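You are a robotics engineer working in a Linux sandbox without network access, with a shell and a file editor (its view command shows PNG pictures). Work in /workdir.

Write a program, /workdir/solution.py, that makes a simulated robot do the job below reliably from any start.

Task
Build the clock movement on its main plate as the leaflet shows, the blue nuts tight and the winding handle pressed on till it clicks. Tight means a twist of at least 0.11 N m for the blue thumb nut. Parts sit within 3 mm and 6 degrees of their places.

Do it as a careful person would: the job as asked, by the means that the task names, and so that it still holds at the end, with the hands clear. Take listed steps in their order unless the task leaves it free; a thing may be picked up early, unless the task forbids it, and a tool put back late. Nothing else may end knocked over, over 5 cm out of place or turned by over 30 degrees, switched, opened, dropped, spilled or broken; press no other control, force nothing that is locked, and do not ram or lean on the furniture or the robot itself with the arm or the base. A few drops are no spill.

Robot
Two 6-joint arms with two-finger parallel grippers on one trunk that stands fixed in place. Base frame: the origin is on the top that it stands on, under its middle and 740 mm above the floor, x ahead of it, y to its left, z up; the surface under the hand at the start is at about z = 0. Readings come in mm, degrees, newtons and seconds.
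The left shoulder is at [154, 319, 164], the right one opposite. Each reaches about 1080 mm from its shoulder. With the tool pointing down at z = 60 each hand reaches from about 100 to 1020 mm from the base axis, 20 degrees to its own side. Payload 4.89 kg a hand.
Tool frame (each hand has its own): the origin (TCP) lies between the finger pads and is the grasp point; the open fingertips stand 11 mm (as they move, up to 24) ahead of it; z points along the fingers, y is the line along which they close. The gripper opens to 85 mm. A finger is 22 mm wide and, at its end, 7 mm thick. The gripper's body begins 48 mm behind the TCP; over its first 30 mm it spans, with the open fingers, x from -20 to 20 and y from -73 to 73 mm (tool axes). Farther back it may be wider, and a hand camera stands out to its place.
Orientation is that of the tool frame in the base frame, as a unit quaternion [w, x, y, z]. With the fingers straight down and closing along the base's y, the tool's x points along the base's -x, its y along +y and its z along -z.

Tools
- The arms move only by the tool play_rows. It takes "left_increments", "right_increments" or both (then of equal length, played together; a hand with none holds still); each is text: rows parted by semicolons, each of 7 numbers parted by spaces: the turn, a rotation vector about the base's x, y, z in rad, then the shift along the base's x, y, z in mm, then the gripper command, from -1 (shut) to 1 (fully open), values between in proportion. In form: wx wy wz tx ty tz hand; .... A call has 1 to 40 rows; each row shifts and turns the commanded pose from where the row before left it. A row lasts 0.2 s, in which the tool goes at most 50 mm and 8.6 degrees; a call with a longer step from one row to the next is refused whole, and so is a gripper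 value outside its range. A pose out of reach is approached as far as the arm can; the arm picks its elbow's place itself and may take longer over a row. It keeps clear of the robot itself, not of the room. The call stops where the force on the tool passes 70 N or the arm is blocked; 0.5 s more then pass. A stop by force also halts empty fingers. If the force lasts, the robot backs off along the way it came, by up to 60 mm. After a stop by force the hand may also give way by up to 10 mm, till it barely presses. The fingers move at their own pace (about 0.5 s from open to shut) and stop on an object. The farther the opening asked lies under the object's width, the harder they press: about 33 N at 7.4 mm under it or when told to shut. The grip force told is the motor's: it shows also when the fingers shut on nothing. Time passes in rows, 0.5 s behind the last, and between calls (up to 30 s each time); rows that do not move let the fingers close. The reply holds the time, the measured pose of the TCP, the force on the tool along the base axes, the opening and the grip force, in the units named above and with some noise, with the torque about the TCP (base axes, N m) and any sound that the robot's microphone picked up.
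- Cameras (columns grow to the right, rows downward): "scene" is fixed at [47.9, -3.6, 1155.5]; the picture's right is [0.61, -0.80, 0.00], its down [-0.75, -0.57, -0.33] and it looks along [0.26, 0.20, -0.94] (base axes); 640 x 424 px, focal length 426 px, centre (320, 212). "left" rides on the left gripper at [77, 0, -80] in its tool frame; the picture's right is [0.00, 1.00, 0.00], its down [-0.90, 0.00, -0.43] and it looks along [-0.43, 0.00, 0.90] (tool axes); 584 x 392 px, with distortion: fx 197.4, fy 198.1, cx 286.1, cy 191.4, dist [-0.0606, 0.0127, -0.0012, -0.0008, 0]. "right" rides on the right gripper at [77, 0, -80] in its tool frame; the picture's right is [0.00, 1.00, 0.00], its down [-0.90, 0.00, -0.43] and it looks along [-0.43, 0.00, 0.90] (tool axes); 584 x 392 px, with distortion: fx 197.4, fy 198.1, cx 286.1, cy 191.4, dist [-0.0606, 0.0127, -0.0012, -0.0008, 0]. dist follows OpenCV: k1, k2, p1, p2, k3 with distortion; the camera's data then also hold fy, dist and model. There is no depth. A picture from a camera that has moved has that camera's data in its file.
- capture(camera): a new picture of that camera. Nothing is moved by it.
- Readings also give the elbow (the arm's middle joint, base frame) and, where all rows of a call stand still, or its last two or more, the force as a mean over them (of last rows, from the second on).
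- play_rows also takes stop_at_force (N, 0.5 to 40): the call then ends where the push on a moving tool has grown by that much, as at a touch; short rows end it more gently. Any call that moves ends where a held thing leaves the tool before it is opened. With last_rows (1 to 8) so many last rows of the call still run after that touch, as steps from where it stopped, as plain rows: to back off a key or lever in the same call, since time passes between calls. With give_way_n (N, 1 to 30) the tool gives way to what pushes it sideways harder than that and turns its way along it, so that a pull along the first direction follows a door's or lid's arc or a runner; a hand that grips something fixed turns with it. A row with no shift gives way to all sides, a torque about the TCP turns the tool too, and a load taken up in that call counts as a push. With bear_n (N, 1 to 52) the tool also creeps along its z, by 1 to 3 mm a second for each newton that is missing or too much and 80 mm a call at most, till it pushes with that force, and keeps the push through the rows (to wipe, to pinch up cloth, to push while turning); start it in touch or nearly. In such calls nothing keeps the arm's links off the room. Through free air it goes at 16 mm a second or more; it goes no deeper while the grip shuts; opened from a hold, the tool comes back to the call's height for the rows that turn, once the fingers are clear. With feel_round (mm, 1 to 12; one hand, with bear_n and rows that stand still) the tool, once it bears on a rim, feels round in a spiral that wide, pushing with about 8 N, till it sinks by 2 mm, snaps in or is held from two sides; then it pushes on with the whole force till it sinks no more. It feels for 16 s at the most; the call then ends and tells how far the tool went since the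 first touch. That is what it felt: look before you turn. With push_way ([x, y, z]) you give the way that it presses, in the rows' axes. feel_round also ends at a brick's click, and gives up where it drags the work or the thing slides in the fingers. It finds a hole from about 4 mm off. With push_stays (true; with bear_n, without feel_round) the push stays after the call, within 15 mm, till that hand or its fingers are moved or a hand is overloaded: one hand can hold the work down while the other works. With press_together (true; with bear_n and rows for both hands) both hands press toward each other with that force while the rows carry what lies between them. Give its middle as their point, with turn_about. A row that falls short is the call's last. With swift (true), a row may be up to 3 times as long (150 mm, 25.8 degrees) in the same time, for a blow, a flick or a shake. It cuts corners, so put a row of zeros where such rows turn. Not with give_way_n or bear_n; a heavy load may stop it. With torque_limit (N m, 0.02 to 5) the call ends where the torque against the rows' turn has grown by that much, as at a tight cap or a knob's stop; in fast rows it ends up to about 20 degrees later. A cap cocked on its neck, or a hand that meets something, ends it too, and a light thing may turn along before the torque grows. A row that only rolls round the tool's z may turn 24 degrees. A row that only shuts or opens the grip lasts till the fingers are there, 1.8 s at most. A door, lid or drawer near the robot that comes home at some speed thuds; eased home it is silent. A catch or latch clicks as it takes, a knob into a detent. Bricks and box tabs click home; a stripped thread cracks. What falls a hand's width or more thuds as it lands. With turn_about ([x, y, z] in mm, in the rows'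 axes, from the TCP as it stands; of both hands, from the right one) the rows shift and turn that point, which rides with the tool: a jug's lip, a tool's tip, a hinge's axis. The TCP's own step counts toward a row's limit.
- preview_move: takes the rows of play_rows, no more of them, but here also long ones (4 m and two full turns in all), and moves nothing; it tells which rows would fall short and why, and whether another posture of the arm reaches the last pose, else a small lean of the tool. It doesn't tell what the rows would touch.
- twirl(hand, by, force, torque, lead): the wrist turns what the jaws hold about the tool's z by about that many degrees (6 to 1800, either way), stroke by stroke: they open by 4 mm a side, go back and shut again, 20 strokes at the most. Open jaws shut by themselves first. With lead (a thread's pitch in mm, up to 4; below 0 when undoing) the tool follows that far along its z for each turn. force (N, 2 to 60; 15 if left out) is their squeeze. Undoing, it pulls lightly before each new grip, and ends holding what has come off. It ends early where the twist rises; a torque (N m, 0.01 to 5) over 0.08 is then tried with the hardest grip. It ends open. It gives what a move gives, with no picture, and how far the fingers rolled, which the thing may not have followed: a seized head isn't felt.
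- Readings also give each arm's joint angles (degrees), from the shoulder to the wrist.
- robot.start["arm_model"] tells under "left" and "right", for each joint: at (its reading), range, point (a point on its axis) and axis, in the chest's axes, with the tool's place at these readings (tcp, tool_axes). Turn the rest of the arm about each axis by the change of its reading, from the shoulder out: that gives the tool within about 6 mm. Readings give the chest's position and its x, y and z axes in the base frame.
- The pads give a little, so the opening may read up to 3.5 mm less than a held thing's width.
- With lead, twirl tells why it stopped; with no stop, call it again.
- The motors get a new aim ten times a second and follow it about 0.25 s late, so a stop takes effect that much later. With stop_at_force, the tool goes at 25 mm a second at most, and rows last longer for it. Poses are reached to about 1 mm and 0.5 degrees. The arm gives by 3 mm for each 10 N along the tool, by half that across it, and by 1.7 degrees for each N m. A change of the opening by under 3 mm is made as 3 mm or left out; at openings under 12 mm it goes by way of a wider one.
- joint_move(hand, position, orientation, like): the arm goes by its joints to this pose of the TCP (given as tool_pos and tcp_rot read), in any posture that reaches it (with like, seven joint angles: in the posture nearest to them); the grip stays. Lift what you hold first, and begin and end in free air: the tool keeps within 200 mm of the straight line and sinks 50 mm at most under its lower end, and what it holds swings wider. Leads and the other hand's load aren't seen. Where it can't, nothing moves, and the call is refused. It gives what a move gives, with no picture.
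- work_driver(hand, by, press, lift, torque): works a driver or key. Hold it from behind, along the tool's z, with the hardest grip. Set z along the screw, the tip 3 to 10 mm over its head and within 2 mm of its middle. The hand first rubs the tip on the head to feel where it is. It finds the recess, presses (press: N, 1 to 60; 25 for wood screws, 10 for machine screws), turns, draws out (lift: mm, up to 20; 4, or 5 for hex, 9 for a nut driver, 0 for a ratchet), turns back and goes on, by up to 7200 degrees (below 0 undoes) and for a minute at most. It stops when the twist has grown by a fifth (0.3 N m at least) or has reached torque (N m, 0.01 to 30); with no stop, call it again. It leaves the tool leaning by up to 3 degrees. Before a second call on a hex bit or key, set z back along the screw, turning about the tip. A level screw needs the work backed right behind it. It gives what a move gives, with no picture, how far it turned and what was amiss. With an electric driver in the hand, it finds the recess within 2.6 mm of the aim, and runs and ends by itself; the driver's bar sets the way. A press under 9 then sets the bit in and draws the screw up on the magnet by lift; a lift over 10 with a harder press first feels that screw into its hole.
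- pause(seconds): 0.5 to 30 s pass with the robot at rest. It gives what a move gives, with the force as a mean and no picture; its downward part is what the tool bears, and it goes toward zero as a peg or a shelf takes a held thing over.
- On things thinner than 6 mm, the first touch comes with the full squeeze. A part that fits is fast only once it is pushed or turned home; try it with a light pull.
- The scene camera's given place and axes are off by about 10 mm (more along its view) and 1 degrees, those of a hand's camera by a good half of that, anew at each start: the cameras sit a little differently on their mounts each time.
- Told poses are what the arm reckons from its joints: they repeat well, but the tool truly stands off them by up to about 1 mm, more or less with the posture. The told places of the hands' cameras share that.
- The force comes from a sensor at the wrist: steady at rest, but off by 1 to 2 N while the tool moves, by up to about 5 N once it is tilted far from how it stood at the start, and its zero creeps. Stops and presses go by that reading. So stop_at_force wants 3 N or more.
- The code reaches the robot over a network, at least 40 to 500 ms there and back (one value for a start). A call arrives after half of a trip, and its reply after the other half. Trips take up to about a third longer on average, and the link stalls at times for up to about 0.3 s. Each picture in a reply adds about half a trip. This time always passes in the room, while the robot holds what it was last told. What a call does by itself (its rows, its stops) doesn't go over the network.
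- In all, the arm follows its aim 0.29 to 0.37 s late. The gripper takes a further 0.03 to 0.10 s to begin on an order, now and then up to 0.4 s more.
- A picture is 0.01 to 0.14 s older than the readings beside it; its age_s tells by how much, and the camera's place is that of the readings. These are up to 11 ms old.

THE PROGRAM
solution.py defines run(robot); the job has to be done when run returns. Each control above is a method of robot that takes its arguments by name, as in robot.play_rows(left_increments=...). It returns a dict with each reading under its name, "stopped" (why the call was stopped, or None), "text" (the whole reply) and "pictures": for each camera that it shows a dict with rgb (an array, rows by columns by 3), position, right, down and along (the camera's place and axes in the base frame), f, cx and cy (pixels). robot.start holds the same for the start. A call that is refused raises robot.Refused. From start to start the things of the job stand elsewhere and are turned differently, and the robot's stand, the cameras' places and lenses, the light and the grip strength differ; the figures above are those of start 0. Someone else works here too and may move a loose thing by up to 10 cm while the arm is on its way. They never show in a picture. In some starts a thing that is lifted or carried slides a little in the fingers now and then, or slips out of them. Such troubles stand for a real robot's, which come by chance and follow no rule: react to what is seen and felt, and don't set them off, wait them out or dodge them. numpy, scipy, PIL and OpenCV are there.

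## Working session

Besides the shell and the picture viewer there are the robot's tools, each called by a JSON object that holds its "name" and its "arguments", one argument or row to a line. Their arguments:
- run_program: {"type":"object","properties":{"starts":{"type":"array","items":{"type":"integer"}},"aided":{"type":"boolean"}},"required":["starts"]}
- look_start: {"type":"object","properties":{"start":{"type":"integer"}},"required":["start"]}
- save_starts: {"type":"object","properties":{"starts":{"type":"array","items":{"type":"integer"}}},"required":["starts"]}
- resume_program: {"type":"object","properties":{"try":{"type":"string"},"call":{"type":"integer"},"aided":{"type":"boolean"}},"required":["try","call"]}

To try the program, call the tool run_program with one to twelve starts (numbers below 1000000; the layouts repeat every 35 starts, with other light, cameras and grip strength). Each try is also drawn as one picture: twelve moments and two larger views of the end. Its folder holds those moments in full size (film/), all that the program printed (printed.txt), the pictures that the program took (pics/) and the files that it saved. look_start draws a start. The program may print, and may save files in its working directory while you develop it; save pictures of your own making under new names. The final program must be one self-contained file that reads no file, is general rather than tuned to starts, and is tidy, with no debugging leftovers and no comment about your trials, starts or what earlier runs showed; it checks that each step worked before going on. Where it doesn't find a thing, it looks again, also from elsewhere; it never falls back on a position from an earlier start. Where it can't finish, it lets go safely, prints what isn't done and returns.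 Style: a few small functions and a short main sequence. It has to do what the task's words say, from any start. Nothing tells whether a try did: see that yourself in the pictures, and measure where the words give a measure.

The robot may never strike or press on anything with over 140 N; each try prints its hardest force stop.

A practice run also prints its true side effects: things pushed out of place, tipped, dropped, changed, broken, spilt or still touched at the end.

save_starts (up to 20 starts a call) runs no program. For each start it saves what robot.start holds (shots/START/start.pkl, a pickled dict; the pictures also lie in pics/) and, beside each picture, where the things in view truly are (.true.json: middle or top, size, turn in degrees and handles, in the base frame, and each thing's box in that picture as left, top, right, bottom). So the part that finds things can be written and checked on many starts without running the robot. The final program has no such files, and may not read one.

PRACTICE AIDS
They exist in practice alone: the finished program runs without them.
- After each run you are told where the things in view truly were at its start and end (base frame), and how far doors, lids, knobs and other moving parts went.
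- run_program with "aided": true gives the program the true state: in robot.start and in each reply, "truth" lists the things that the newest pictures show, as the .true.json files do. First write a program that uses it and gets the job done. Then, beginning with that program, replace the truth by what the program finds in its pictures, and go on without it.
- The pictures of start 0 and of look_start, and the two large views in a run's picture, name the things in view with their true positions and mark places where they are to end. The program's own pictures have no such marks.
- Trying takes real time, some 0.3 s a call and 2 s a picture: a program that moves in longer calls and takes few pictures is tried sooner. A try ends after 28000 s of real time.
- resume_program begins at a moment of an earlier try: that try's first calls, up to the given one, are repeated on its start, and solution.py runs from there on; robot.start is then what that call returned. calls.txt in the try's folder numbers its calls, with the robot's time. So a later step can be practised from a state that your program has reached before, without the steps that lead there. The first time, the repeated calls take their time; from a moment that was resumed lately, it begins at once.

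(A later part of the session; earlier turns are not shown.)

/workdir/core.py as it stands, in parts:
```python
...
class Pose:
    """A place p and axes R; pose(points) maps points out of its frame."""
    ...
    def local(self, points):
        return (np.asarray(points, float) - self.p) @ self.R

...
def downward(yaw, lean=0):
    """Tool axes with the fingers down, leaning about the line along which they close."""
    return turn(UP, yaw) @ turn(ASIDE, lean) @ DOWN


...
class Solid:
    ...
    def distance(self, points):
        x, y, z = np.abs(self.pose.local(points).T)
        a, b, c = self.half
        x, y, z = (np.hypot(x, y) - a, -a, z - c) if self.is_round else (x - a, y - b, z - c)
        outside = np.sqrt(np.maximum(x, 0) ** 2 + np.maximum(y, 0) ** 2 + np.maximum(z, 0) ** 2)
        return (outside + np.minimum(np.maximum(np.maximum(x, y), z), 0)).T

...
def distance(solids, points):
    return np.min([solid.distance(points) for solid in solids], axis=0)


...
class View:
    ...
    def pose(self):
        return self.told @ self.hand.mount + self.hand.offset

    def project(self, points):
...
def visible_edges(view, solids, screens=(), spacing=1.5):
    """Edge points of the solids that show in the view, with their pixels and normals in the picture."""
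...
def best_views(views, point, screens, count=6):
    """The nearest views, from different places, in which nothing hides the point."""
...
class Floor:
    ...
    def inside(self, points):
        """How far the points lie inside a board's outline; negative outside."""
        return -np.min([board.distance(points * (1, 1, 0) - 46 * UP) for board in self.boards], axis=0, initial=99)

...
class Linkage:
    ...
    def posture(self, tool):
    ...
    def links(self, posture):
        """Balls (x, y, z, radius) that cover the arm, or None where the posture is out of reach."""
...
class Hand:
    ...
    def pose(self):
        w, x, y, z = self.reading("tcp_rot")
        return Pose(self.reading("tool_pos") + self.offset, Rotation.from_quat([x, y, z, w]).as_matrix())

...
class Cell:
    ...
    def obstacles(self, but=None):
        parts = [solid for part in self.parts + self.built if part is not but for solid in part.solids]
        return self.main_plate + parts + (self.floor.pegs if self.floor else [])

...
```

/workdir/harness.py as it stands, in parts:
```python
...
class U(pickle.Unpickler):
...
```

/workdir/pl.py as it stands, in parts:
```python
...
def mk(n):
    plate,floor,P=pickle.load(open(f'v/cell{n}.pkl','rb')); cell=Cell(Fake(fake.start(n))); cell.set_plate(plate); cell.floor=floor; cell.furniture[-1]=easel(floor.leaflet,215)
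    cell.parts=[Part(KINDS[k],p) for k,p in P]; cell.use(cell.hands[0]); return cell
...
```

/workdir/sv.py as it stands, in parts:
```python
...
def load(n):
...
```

```bash
cd /workdir && cat > lg.sh <<'E'
#!/bin/bash
# lg.sh run from-step to-step
awk -v a=$2 -v b=${3:-99} '/=== step/{s=$6} s>=a&&s<=b' runs/$1/log.txt | grep -v "twirl\|slide from\|nut from" | sed 's/^\[\([0-9]*\) [0-9]* [0-9]*\]/\1/; s/play_rows stopped in row \([0-9]*\) ([a-z]* hand): the force on the tool changed by as muc*/touch r\1/; s/  */ /g; s/ miss \[\]//; s/\[ /[/g' | cut -c1-${W:-190}
E
./lg.sh 024_start0 0 18 | grep -v "=== \|sits True 0.[5-9]\|touch" | awk '{print}' | head -150
```

```text
100 stock 29 ['barrel [126.4 312. 21.3] t0 su0.64 true[-0.4 -1. -0.3] t0', 'train bridge [227.8 -227.8 19.9] t0 su0.65 true[0.2 -0.2 0.1] t0', 'barrel bridge [389. -182.6 19.4] t0 su0.74 tru
100 survey [292.3 70.6 -0. ] off [1.1 0.6 -0. ] missing [] ['third [201.7 -22.3 16.2] t56 su0.56', 'ratchet [501.3 347.6 11.5] t25 su0.63', 'pillar [521.3 -35.4 14.7] t67 su0.65', 'pillar [3
109 stock 3 ['barrel [126.6 312. 21.8] t0 su0.67 true[-0.6 -1. -0.8] t0']
111 plan right relay t0 [71.5 211.9 -1. ] c2.4 w11.7/21.7 s20/20 tip [0. 1.5 31.2]
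117 took barrel [126.6 312. 21.7] t0 su0.67 true[-0.6 -1. -0.7] t0 w 12.6
121 hold [0. 1.1 0. ] [-0. 0. 0.] w 11.8 su 0.43 true[0.1 -1.2 -0.8] t4
126 put down barrel [70.7 212.2 22.1] t0 su0.67
135 stock 3 ['barrel [71.2 211.9 21.5] t0 su0.74 true[-0.2 -0.9 -0.5] t0']
137 plan right seat c0.9 w11.7/21.7 s0/0 tip [0. 0. 30.7]
143 took barrel [71.2 212. 21.6] t0 su0.73 true[-0.2 -1. -0.6] t0 w 12.6
147 hold [0.4 0.3 -0. ] [0. 0. -0.] w 12.6 su 0.54 true[-0.2 -0.5 -0.5] t0
151 slid to -0.0 over seat [284.7 128.7 83.1]
164 stock 3 ['centre [308.3 314.5 29.2] t0 su0.64 true[-0.3 -0.5 -0.2] t0']
166 plan right seat c1.0 w11.7/21.7 s0/0 tip [0. 0. 30.3]
176 took centre [308.3 314.5 29.1] t0 su0.66 true[-0.3 -0.5 -0.1] t0 w 12.6
180 hold [-0.7 0.4 -0. ] [-0. -0. 0.] w 12.6 su 0.56 true[-0.2 -0.5 -0.3] t1
184 slid to -0.4 over seat [304.7 100.5 82.8]
197 stock 3 ['third [201.9 -22.2 16.5] t56 su0.56 true[-0.9 -0.8 -0.5] t55']
199 plan right relay t0 [131.3 64.8 0. ] c4.6 w11.7/21.7 s28/30 tip [-2.6 -1.5 32.4]
205 took third [201.9 -22.2 16.5] t56 su0.55 true[-0.9 -0.8 -0.5] t55 w 12.6
209 hold [0.6 0.8 0. ] [-0. 0. 0.] w 12.6 su 0.52 true[-1.2 -0.2 -0.3] t0
218 put down third [131.5 64.8 21.2] t0 su0.55
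227 stock 3 ['third [131.3 65.5 20.7] t0 su0.69 true[-0.3 -0.5 0.3] t0']
229 plan right seat c0.9 w11.7/21.7 s0/0 tip [0. 0. 30.4]
239 took third [131.3 65.5 20.8] t0 su0.70 true[-0.3 -0.5 0.2] t0 w 12.6
243 hold [0.6 -0.4 -0. ] [0. 0. -0.] w 12.6 su 0.58 true[-0.5 -0.9 0.4] t1
250 * play_rows stopped in row 3 (right hand): it sank and bears again, or is held fro [287. 74.5 82.9] F [-0.2 -0.4 2.2] w 12.6
252 slid to -0.2 over seat [287.4 74.7 83. ]
265 stock 3 ['fourth [226.3 394.5 29.1] t0 su0.61 true[-0.3 -0.5 -0.1] t0']
267 plan right seat c1.7 w11.7/21.7 s0/0 tip [0. 0. 31.1]
277 took fourth [226.3 394.5 29.1] t0 su0.63 true[-0.3 -0.5 -0.1] t0 w 11.5
281 hold [-0.3 0.3 -0. ] [0. -0. -0.] w 11.5 su 0.49 true[-0.7 -0.6 0.2] t1
288 slid to -0.4 over seat [311.2 60.5 83.4]
294 * play_rows None thud [329.8 398.9 85.7] F [-1. -0.9 1.3] w 16.6
301 stock 3 ['escape [284.7 417.3 10.7] t70 su0.60 true[0.3 -0.3 0.3] t74']
301 PRINT Trying again: the escape is not where it was thought to be.
312 stock 3 ['escape [285. 417. 10.7] t72 su0.64 true[0. -0. 0.3] t74']
318 plan right relay t0 [74.5 220.9 0. ] c11.4 w25.5/31.0 s25/50 tip [4.2 -1.6 23.6]
328 took escape [285.1 417.1 10.7] t72 su0.64 true[-0.1 -0.1 0.3] t74 w 27.8
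332 hold [1.5 -0.1 0. ] [0. 0. -0.] w 27.8 su 0.57 true[-0.4 -1.3 -0. ] t2
339 put down escape [74.7 220.8 21.2] t0 su0.64
348 stock 3 ['escape [74.9 219.7 21. ] t0 su0.54 true[0.1 -0.7 0. ] t0']
350 plan right seat c1.9 w11.7/21.7 s0/0 tip [0. 0. 34.]
356 took escape [74.9 219.7 21.1] t0 su0.52 true[0.1 -0.7 -0.1] t0 w 12.6
360 hold [0.3 0.5 0. ] [0. 0. -0.] w 12.6 su 0.60 true[-0. -0.2 -0. ] t1
367 slid to -0.6 over seat [315.4 36.3 86.5]
371 sits True 0.43 true[0.3 -0.2 0. ] t0
380 stock 3 ['fork [479.3 290.6 29.5] t0 su0.67 true[-0.3 -0.4 -0.5] t0']
382 plan right seat c3.2 w11.7/21.7 s0/0 tip [0. 0. 34.4]
392 took fork [479.4 290.6 29.4] t0 su0.65 true[-0.4 -0.4 -0.4] t0 w 12.6
396 hold [0.2 0.3 0. ] [-0. 0. 0.1] w 12.6 su 0.55 true[-1.6 -1.2 0.3] t1
403 * play_rows stopped in row 3 (right hand): it sank and bears again, or is held fro [296.8 23.4 87.1] F [0. -0.6 1.8] w 12.6
405 slid to -0.1 over seat [296.7 23.5 87.3]
418 stock 3 ['balance [402.3 258.6 28.9] t0 su0.59 true[-0.3 -0.6 0.1] t0']
420 plan right seat c0.9 w40.0/50.0 s0/0 tip [0. 0. 32.7]
429 took balance [402.3 258.6 28.9] t0 su0.59 true[-0.3 -0.6 0.1] t0 w 39.6
433 hold [0.3 -0.1 0. ] [0. 0. 0.] w 39.6 su 0.57 true[-0.1 -0.8 -0.3] t1
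440 slid to -0.3 over seat [273. 7.2 82.8]
444 sits True 0.48 true[0.1 0. 0.1] t0
453 stock 3 ['pillar [310.4 -73.5 21.7] t0 su0.67 true[-0.4 -0.5 0.3] t0']
455 plan right seat c1.0 w11.7/21.7 s0/0 tip [0. 0. 33.]
465 took pillar [310.4 -73.5 21.8] t0 su0.68 true[-0.4 -0.5 0.2] t0 w 11.8
469 hold [-0.9 0.5 -0. ] [-0. -0. 0.] w 11.8 su 0.58 true[0.2 -1.5 0.5] t0
472 slid to -0.4 over seat [252.1 157.2 83.9]
485 stock 3 ['pillar [372.6 183.6 22.5] t0 su0.71 true[-0.6 -0.6 -0.5] t0']
487 plan right seat c0.9 w11.7/21.7 s0/0 tip [0. 0. 33.]
493 took pillar [372.6 183.6 22.5] t0 su0.70 true[-0.6 -0.6 -0.5] t0 w 12.6
497 hold [-0.7 0.1 -0. ] [-0. -0. 0.] w 12.6 su 0.58 true[-0.5 -0.8 -0. ] t0
500 slid to 0.0 over seat [342.7 106.9 83.6]
504 sits True 0.42 true[-0.3 -0.5 -0.1] t0
513 stock 3 ['pillar [374.3 107.2 10.3] t78 su0.76 true[-0.3 -0.2 -0.3] t79']
515 plan right relay t90 [131.3 42.8 5.8] c13.2 w11.7/21.7 s12/0 tip [-1.5 0.1 22. ]
521 took pillar [374.3 107.3 10.3] t78 su0.76 true[-0.3 -0.3 -0.3] t79 w 11.5
525 hold [-1.2 -0.6 -0. ] [0. 0. -0.] w 11.5 su 0.65 true[-0.6 -0. -0.4] t92
534 put down pillar [130.8 64.3 6.5] t90 su0.76
544 stock 3 ['pillar [130.6 64.2 6.2] t90 su0.67 true[-0.6 -0.2 -0.2] t90']
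546 plan right relay t180 [74.5 247.9 44. ] c5.8 w11.7/21.7 s50/40 tip [-3. -0.3 34.5]
555 PRINT Trying again: the fingers met something beside the pillar.
566 stock 3 ['pillar [130.8 64.4 6.1] t89 su0.65 true[-0.8 -0.4 -0.1] t90']
568 plan right relay t0 [74.5 247.9 0. ] c5.8 w11.7/21.7 s49/40 tip [3. -0.3 31. ]
572 * play_rows stopped in row 16 (right hand): the arm was blocked (forearm on someth [129.5 57.3 37.3] F [2.3 0.8 2.2] w 21.5
572 PRINT Trying again: the hand was stopped: stopped in row 16 (right hand): the arm was blocked (forearm on something outside); the commanded pose is now the measured one.
583 stock 3 ['pillar [130.7 64.3 6.1] t90 su0.68 true[-0.7 -0.3 -0.1] t90']
585 plan right relay t180 [74.5 247.9 44. ] c5.8 w11.7/21.7 s50/40 tip [-3. -0.3 34.5]
595 took pillar [130.7 64.4 6.1] t90 su0.71 true[-0.7 -0.4 -0.1] t90 w 11.5
601 hold [-0.6 0.2 -0. ] [0. -0. -0.] w 11.5 su 0.62 true[-1.2 -1.4 -1. ] t0
607 put down pillar [74.7 248. 25.3] t180 su0.71
616 stock 3 ['pillar [74. 247.3 22.3] t0 su0.68 true[0. -0.3 -0.3] t0']
618 plan right seat c1.0 w11.7/21.7 s0/0 tip [0. 0. 33.]
624 took pillar [74.1 247.3 22.3] t0 su0.70 true[-0.1 -0.3 -0.3] t0 w 11.8
628 hold [0.6 -0.2 0. ] [0. -0. -0.] w 11.8 su 0.67 true[0.3 -0.7 -0.7] t0
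631 slid to 0.9 over seat [248.2 81.1 84.2]
644 stock 3 ['pillar [521.8 -35.4 14.6] t66 su0.74 true[-0.8 -0.6 0.4] t66']
646 plan right relay t90 [447.8 -345.6 5.8] c12.3 w11.7/21.7 s24/0 tip [1.5 0.1 22. ]
656 took pillar [521.8 -35.4 14.7] t66 su0.73 true[-0.8 -0.6 0.3] t66 w 11.5
660 hold [-0.1 0.2 0. ] [-0. 0. -0.] w 11.5 su 0.66 true[-0.7 -1. -0.9] t89
669 put down pillar [466.6 -334.4 6.6] t90 su0.73
678 stock 3 ['pillar [466.4 -334.7 6. ] t89 su0.69 true[-0.4 -0.3 0. ] t90']
680 plan right relay t180 [479.1 -136.6 44. ] c7.1 w11.7/21.7 s51/40 tip [3. -0.1 36. ]
686 took pillar [466.4 -334.6 6. ] t89 su0.67 true[-0.4 -0.4 0. ] t90 w 11.5
690 hold [-0.1 -0.2 0. ] [-0. -0. 0.] w 11.5 su 0.69 true[-1.8 -1.4 -0. ] t1
699 put down pillar [479.7 -136.7 22.1] t180 su0.67
708 stock 3 ['pillar [479. -137. 21.8] t0 su0.68 true[-1. -1. 0.2] t0']
710 plan right seat c1.1 w11.7/21.7 s0/0 tip [0. 0. 33.]
716 took pillar [479. -137. 21.6] t0 su0.70 true[-1. -1. 0.4] t0 w 12.6
720 hold [-0.3 -0.4 0. ] [-0. -0. -0.] w 12.6 su 0.74 true[-0.4 -0.6 0.5] t0
727 slid to -0.4 over seat [302.5 -15.8 83.2]
731 sits True 0.47 true[-0.2 -0.6 0.1] t0
740 stock 3 ['barrel bridge [388.6 -184.2 20.4] t0 su0.72 true[-0.6 -0.8 -0.4] t0']
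742 plan right seat c1.8 w10.0/20.0 s0/0 tip [-43.9 1.9 -2.5]
752 took barrel bridge [388.6 -184.2 20.3] t0 su0.73 true[-0.6 -0.8 -0.3] t0 w 10.0
756 hold [-0.5 -0.2 0. ] [-0. 0. -0.2] w 10.0 su 0.57 true[-0.7 -0.1 -0.3] t0
763 * play_rows stopped in row 3 (right hand): it sank and bears again, or is held fro [294.9 113.9 92.8] F [0.8 1.4 2.3] w 10.0
764 slid to -0.3 over seat [295. 114. 92.7]
782 stock 3 ['train bridge [227.5 -228.8 20.5] t0 su0.67 true[-0.5 -0.2 -0.5] t0']
784 plan left seat c1.2 w10.0/20.0 s0/0 tip [-7. -25.6 -2.5]
790 took train bridge [227.5 -228.8 20.4] t0 su0.67 true[-0.5 -0.2 -0.4] t0 w 10.0
794 hold [-0. 0.6 0. ] [-0. 0. 0.4] w 10.0 su 0.63 true[-1.1 -0.6 -0.8] t0
801 slid to 0.5 over seat [266.6 77.1 92. ]
814 stock 3 ['nut [386.5 60.5 6.8] t0 su0.64 true[-0.5 -0.5 0.2] t0']
816 plan left seat c3.8 w17.5/27.5 s0/0 tip [0. 0. 8.8]
825 took nut [386.4 60.6 6.7] t0 su0.64 true[-0.4 -0.6 0.3] t0 w 18.1
829 hold [0.3 0.8 0. ] [-0. 0. -0.] w 18.1 su 0.66 true[-0.8 -1.1 -0.1] t0
838 nut to [251.3 155.7 107.8]
851 stock 3 ['nut [156.2 162.6 7.2] t0 su0.78 ']
853 plan left seat c1.8 w17.5/27.5 s0/0 tip [0. 0. 1.8]
863 took nut [156.2 162.7 7.2] t0 su0.80 w 17.8
867 hold [0.1 0.6 0. ] [0. 0. 0.] w 17.8 su 0.70 
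876 nut to [342.3 106.2 98.4]
889 stock 3 ['nut [461.3 27.5 14.7] t0 su0.80 true[-0.3 -0.5 0.3] t0']
891 plan left seat c1.6 w17.5/27.5 s0/0 tip [0. 0. 1.8]
900 PRINT Trying again: the fingers met something beside the nut.
911 stock 3 ['nut [461.2 27.4 14.9] t0 su0.77 true[-0.2 -0.4 0.1] t0']
913 plan left seat c1.6 w17.5/27.5 s0/0 tip [0. 0. 1.8]
922 took nut [461.3 27.4 14.7] t0 su0.76 true[-0.3 -0.4 0.3] t0 w 17.8
926 hold [-0.5 0.7 -0. ] [0. -0. 0.] w 17.8 su 0.67 true[-0.5 -1.1 -0.4] t0
935 nut to [247.2 80. 98.4]
952 stock 3 ['nut [323.1 198. 9. ] t90 su0.71 ']
954 plan right relay t90 [128.3 67.3 8.7] c12.0 w17.5/27.5 s0/0 tip [-0.3 3. 8.8]
962 took nut [323.1 198. 9. ] t90 su0.71 w 18.1
966 hold [-0.2 0.3 0. ] [-0. -0. -0.] w 18.1 su 0.62 
971 put down nut [128.4 73.7 8.8] t90 su0.71
980 stock 3 ['nut [128.1 73.7 8.9] t89 su0.72 ']
987 plan right relay t0 [101.5 214.8 0. ] c8.0 w17.5/27.5 s49/40 tip [0.1 -1.5 7.8]
998 PRINT Trying again: the grip on the nut missed.
1009 stock 3 ['nut [135.7 66.4 8.7] t56 su0.73 ']
1019 plan right relay t0 [101.5 214.8 0. ] c3.1 w17.5/27.5 s16/40 tip [-2.6 5.4 7.8]
1025 took nut [135.6 66.4 8.8] t57 su0.70 w 18.1
1029 hold [-0.4 0.2 -0. ] [-0. -0. 0.] w 18.1 su 0.59 
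1034 put down nut [102. 214.7 7.2] t0 su0.70
```

```bash
cd /workdir && cat > t1.py <<'E'
import harness,pickle,fake
from core import *
np.set_printoptions(precision=1,suppress=True,linewidth=200)
u=harness.U(open('runs/024_start0/ck9.pkl','rb')); u.robot=None; cell=u.load()
h=cell.hands[1]
for l in (49,-49):
  for yaw in (90,-90):
    R=downward(yaw,l)
    if R[1,2]>0:
        tool=Pose((129.5,57.3,37.3),R); po=h.linkage.posture(tool); L=h.linkage.links(po); print(yaw,l,po)
        if L is None: continue
        print(L[[12,17,18,20,23,24,29,35]])
        ob=cell.obstacles()
        for b in L[12:]:
            d=[s.distance(b[:3])-b[3] for s in ob]; i=np.argmin(d)
            if d[i]<45: print(b,round(d[i],1),ob[i].pose.p,ob[i].half)
E
python3 t1.py; ls runs/024_start0/pics | sort -n | awk -F_ '$1>540&&$1<585' | grep png
```

```text
-90 49 [ 50.5 271.3 196.1  48.4  61.3 151.6]
[[ 207.9 -240.9  520.1   72. ]
 [ 183.5 -270.4   99.8   55. ]
 [ 183.5 -270.4   99.8   55. ]
 [ 142.8 -235.5  111.8   55. ]
 [  81.9 -183.   129.7   55. ]
 [  81.9 -183.   129.7   55. ]
 [ 129.5 -125.3  196.1   55. ]
 [ 129.5  -33.3  116.    45. ]]
[ 183.5 -270.4   99.8   55. ] 31.1 [ 224.2 -253.7   19.9] [7.5 7.5 2. ]
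[ 183.5 -270.4   99.8   55. ] 31.1 [ 224.2 -253.7   19.9] [7.5 7.5 2. ]
[ 163.2 -253.   105.8   55. ] 44.6 [ 224.2 -253.7   19.9] [7.5 7.5 2. ]
90 -49 [ 50.5 271.3 196.1  48.4  61.3 -28.4]
[[ 207.9 -240.9  520.1   72. ]
 [ 183.5 -270.4   99.8   55. ]
 [ 183.5 -270.4   99.8   55. ]
 [ 142.8 -235.5  111.8   55. ]
 [  81.9 -183.   129.7   55. ]
 [  81.9 -183.   129.7   55. ]
 [ 129.5 -125.3  196.1   55. ]
 [ 129.5  -33.3  116.    45. ]]
[ 183.5 -270.4   99.8   55. ] 31.1 [ 224.2 -253.7   19.9] [7.5 7.5 2. ]
[ 183.5 -270.4   99.8   55. ] 31.1 [ 224.2 -253.7   19.9] [7.5 7.5 2. ]
[ 163.2 -253.   105.8   55. ] 44.6 [ 224.2 -253.7   19.9] [7.5 7.5 2. ]
541_right.png
548_right.png
556_right.png
559_right.png
562_right.png
565_right.png
570_right.png
578_right.png
```

```bash
cd /workdir && cat > an.py <<'E'
"""anomalies in run logs: python3 an.py 024"""
import sys,re,glob
def vec(s): return [float(x) for x in s.split()]
for f in sorted(glob.glob(f'runs/{sys.argv[1]}*/log.txt')):
    print('##',f.split('/')[1]); step=''; plan=''
    for l in open(f):
        l=re.sub(r' +',' ',l.strip()).replace('[ ','['); m=re.match(r'\[(\d+) \d+ \d+\] ?(.*)',l)
        if not m: print(l[:150]); continue
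        c,l=m[1],m[2]; bad=False
        if l.startswith('==='): step=l[9:]; continue
        if l.startswith('plan'): plan=l[5:].split(' tip')[0]; bad=float(re.search(r' c(\d+\.\d)',l)[1])>float(sys.argv[2]) if len(sys.argv)>2 else False
        t=re.search(r'true\[(.*?)\] t(\d+)',l); e=max(map(abs,vec(t[1]))) if t else 0
        if l.startswith('hold'):
            m=re.search(r'hold \[(.*?)\] \[(.*?)\]',l); bad=max(map(abs,vec(m[1])))>1.7 or max(map(abs,vec(m[2])))>2 or e>1.9 or (t and 3<int(t[2])<80)
            l+=' <'+plan
        elif l.startswith('slid to'): bad=abs(float(l.split()[2]))>1.6
        elif l.startswith('sits'): bad=e>1.5 or 'False' in l
        elif l.startswith('took'): bad=e>1.5
        elif l.startswith('PRINT') or l.startswith('no plan'): bad=True
        elif l.startswith('*'): bad=not re.search('changed by as|sank and bears|twirl|snap',l); l=l.replace('play_rows stopped in ','')
        elif l.startswith('survey'): bad='missing []' not in l; l=l[:100]
        if bad: print(c,step,'|',l[:170])
E
python3 an.py 024 | grep -v "^$" | awk '/start0$|start25$|start9$/{p=0} /start10|start13|start21|start29|start8/{p=1} p'
```

```text
## 024_start10
263 3 fourth | no plan
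325 4 escape | hold [-0.4 -0. -0. ] [-0. -0. 0.] w 11.6 su 0.48 true[1.5 -1.3 -0.1] t5 <left relay t0 [431.7 -116.5 0. ] c5.2 w11.7/21.7 s32/30
## 024_start13
## 024_start21
359 6 balance | PRINT Trying again: the grip on the balance missed.
665 13 nut | hold [1.8 -0.8 0. ] [-0. -0. 0.] w 17.6 su 0.81 <right seat c2.6 w17.5/27.5 s0/0
692 14 nut | PRINT Trying again: the fingers met something beside the nut.
710 14 nut | PRINT Trying again: the fingers met something beside the nut.
## 024_start29
217 2 third | hold [-0. -0.4 0. ] [0. -0. -0.] w 11.5 su 0.43 true[0.2 2. 1.2] t7 <right relay t0 [91.4 147.1 0. ] c3.8 w11.7/21.7 s27/40
## 024_start8
470 7 pillar | slid to 1.9 over seat [250.5 56.2 85.1]
542 9 pillar | slid to 13.8 over seat [246.5 -20.6 97.6]
817 15 nut | hold [1.6 -0.1 0. ] [-0. 0. 0.] w 18.0 su 0.50 true[-0.3 0.7 -0.8] t4 <right relay t0 [101.1 192.1 0. ] c6.0 w17.5/27.5 s57/30
1098 18 handle | hold [2.2 0.4 0. ] [-0. 0. -0.1] w 37.9 su 0.63 <right relay t0 [290.1 203.9 8. ] c8.7 w39.0/49.0 s52/50
```

```bash
cd /workdir && grep "^\[89[0-9]\|^\[90[0-9]\|^\[99[0-9]" runs/024_start0/log.txt | cut -c1-200; ./lg.sh 024_start8 0 18 | grep "plan.*relay\|put down\|no plan" | cut -c1-120
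```

```text
[891 2371 3493]  plan left seat c1.6 w17.5/27.5 s0/0 tip [0.  0.  1.8]
[900 2393 3509]    * play_rows stopped in row 4 (left hand): the force on the tool changed by as much  [461.3  27.3  45.3] F [0.3 0.  1.8] w 27.8
[900 2393 3509] PRINT Trying again: the fingers met something beside the nut.
[998 2750 3897] PRINT Trying again: the grip on the nut missed.
145 plan right relay t0 [107.1 192.1 0. ] c2.6 w11.7/21.7 s16/30 tip [-0.1 3. 31.8]
168 put down centre [107.7 192.8 21.1] t0 su0.53
248 plan right relay t0 [104.1 192.1 0. ] c2.4 w11.7/21.7 s20/20 tip [0. 7.5 34.6]
271 put down fourth [104.1 192.4 20.8] t0 su0.62
314 plan right relay t0 [89.1 138.1 0. ] c11.0 w25.5/31.0 s25/50 tip [0.5 1.4 25.1]
337 put down escape [89.4 138. 21.3] t0 su0.50
721 plan right relay t90 [112.8 159.4 8.7] c12.5 w17.5/27.5 s14/10 tip [2.9 0.6 2.3]
744 put down nut [116.1 166.1 9.7] t90 su0.60
773 plan right relay t90 [128. 62.6 8.7] c11.3 w17.5/27.5 s0/0 tip [2.9 0.6 8.8]
792 put down nut [128.1 69.7 8.6] t90 su0.67
803 plan right relay t0 [101.1 192.1 0. ] c6.0 w17.5/27.5 s57/30 tip [-2.9 -0.6 6.3]
826 put down nut [99.9 192.5 7.5] t0 su0.65
871 plan right relay t0 [122.1 183.1 0. ] c3.5 w17.5/27.5 s9/10 tip [-0.1 -1.5 4.8]
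890 put down nut [122.3 182.9 6.9] t0 su0.82
971 plan right relay t98 [124.7 150. 7.2] c14.1 w10.3/20.3 s3/22 tip [0. 0. 11.5]
987 put down handle [116.2 165.3 5.6] t98 su0.55
1005 plan right relay t98 [92. 69.7 7.2] c12.9 w10.3/20.3 s2/2 tip [0. 3. 4.]
1028 put down handle [92.9 87. 5.6] t98 su0.57
1044 plan right relay t98 [77.1 204.4 7.2] c12.4 w10.3/20.3 s2/2 tip [0. 3. 4.]
1065 put down handle [91.7 213.4 5.8] t98 su0.60
1084 plan right relay t0 [290.1 203.9 8. ] c8.7 w39.0/49.0 s52/50 tip [-0. -4.5 18.4]
1103 put down handle [289.8 204.1 25.3] t0 su0.57
```

```bash
cd /workdir && cat sv.py; cat > t1.py <<'E'
from sv import *
import pl
cell=pl.mk(34); p=[p for p in cell.parts if p.kind.name=='handle'][0]
print(cell.plate.p,cell.plate.local(p.middle),p.pose.R.round(2),p.bottom,p.pose(p.kind.skin)[:,2].max(), cell.floor.inside(p.pose(p.kind.skin)).max())
d=load(34); V=d['views'] if isinstance(d,dict) else d[0]
E
python3 t1.py
```

```text
"""load survey data"""
from dv import *
def load(n):
    f=sorted(glob.glob(f'runs/0[12]*_start{n}/survey.pkl'))[-1]; d=pickle.load(open(f,'rb')); H={}
    for s,(a,b,c,e) in d['hands'].items():
        h=fakehand(); h.mount=Pose(a,b); h.plate=Pose(c,e); h.side=s; H[s]=h
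    V=[]
    for cam,pic,p,R,w,tag in d['log']:
        h=H[cam]; h.pose=Pose(p,R); h.width=w; v=View(pic,h); v.tag=tag; V.append(v)
    for h in H.values(): h.offset=(H['left'].plate.p-h.plate.p)*(1,1,0)-h.plate.p[2]*UP
    return types.SimpleNamespace(views=V,hands=H,truth=d['truth'],start=d['start'],plate=H['left'].plate+H['left'].offset)
KIND={'mainspring barrel':'barrel','centre wheel':'centre','third wheel':'third','fourth wheel':'fourth','escape wheel':'escape','pallet fork':'fork','balance wheel':'balance','ratchet wheel':'ratchet','barrel bridge':'barrel bridge','train bridge':'train bridge','brass pillar':'pillar','blue thumb nut':'nut','winding handle':'handle'}
def things(d): return [(KIND[t['name']],t) for t in d.truth if t['name'] in KIND]
def pool(f,xs):
    from multiprocessing import Pool
    cv2.setNumThreads(1)
    with Pool(2) as p:
        yield from p.imap(f,xs)
def depthmap(v,solids,grow=0.):
    D=np.full(v.rgb.shape[:2],np.inf,np.float32); L=np.full(D.shape,-1)
    if not hasattr(v,'allrays'): v.allrays=v.rays(np.dstack(np.meshgrid(np.arange(584),np.arange(392)))).astype(np.float32)
    for s in solids:
        c=s.pose((s.half+grow)*np.array(list(itertools.product((-1,1),repeat=3))))
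        if (v.pose.local(c)[:,2]<20).any(): w=np.s_[:,:]
        else:
            px=v.project(c); a=np.clip(px.min(0).astype(int)-6,0,v.size); b=np.clip(px.max(0).astype(int)+7,0,v.size); w=np.s_[a[1]:b[1],a[0]:b[0]]
            if (b<=a).any(): continue
        e=s.entry(v.pose.p,v.allrays[w],grow); m=e<D[w]; D[w][m]=e[m]; L[w][m]=-2 if s.colour is None else s.colour
    return D,L
BODY=STAND+[drum(156,0,235,at=(60,y)) for y in(420,-420)]
def evim(v):
    e=v.evidence/230.; col=np.array([[0,220,255],[0,0,255],[255,255,255],[255,80,0]],float)
    m=e.max(-1,keepdims=True); return np.uint8(np.clip(np.where(m>0,60+col[e.argmax(-1)]*m*.8,60+60*m),0,255))
[291.41 -29.36   0.  ] [-80.4   88.35   5.83] [[-0.8  -0.17 -0.57]
 [ 0.55  0.15 -0.82]
 [ 0.22 -0.97 -0.02]] -0.04535995352216737 11.523598048939983 5.79077808232698Traceback (most recent call last):
  File "/workdir/t1.py", line 5, in <module>
    d=load(34); V=d['views'] if isinstance(d,dict) else d[0]
                                                        ~^^^
TypeError: 'types.SimpleNamespace' object is not subscriptable
```

```bash
cd /workdir && cat > t1.py <<'E'
from sv import *
import pl
cell=pl.mk(34); p=[p for p in cell.parts if p.kind.name=='handle'][0]
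V=best_views(load(34).views,p.middle,[],4); out=[]
for v in V:
    c=v.project(p.middle); M=np.array([[6,0,200-6*c[0]],[0,6,200-6*c[1]]]); im=cv2.warpAffine(v.rgb[...,::-1].copy(),M,(400,400),flags=cv2.INTER_CUBIC)
    for q in v.project(visible_edges(v,p.solids)[0]): cv2.circle(im,tuple(np.int32(M@np.r_[q,1])),1,(0,0,255),-1)
    out.append(im)
cv2.imwrite('v/m.png',np.hstack(out))
for b in cell.floor.boards: print(cell.plate.local(b.pose((np.array([[1,1,1],[1,-1,1],[-1,-1,1],[-1,1,1]]))*b.half)).round())
print([(q.kind.name,cell.plate.local(q.middle).round()) for q in cell.parts if np.linalg.norm(q.middle-p.middle)<90])
E
python3 t1.py
```

```text
[[ 132.  -98.    8.]
 [ 234.  172.    8.]
 [ 405.  108.    8.]
 [ 304. -163.    8.]]
[[-421.  205.    7.]
 [-380.  205.    7.]
 [-380.  -80.    8.]
 [-421.  -80.    7.]]
[[-328.  -77.    8.]
 [-323.  207.    8.]
 [-142.  204.    8.]
 [-147.  -80.    8.]]
[[-119.  210.    8.]
 [ 114.  216.    8.]
 [ 117.  102.    8.]
 [-116.   96.    8.]]
[('handle', array([-80.,  88.,   6.]))]
```

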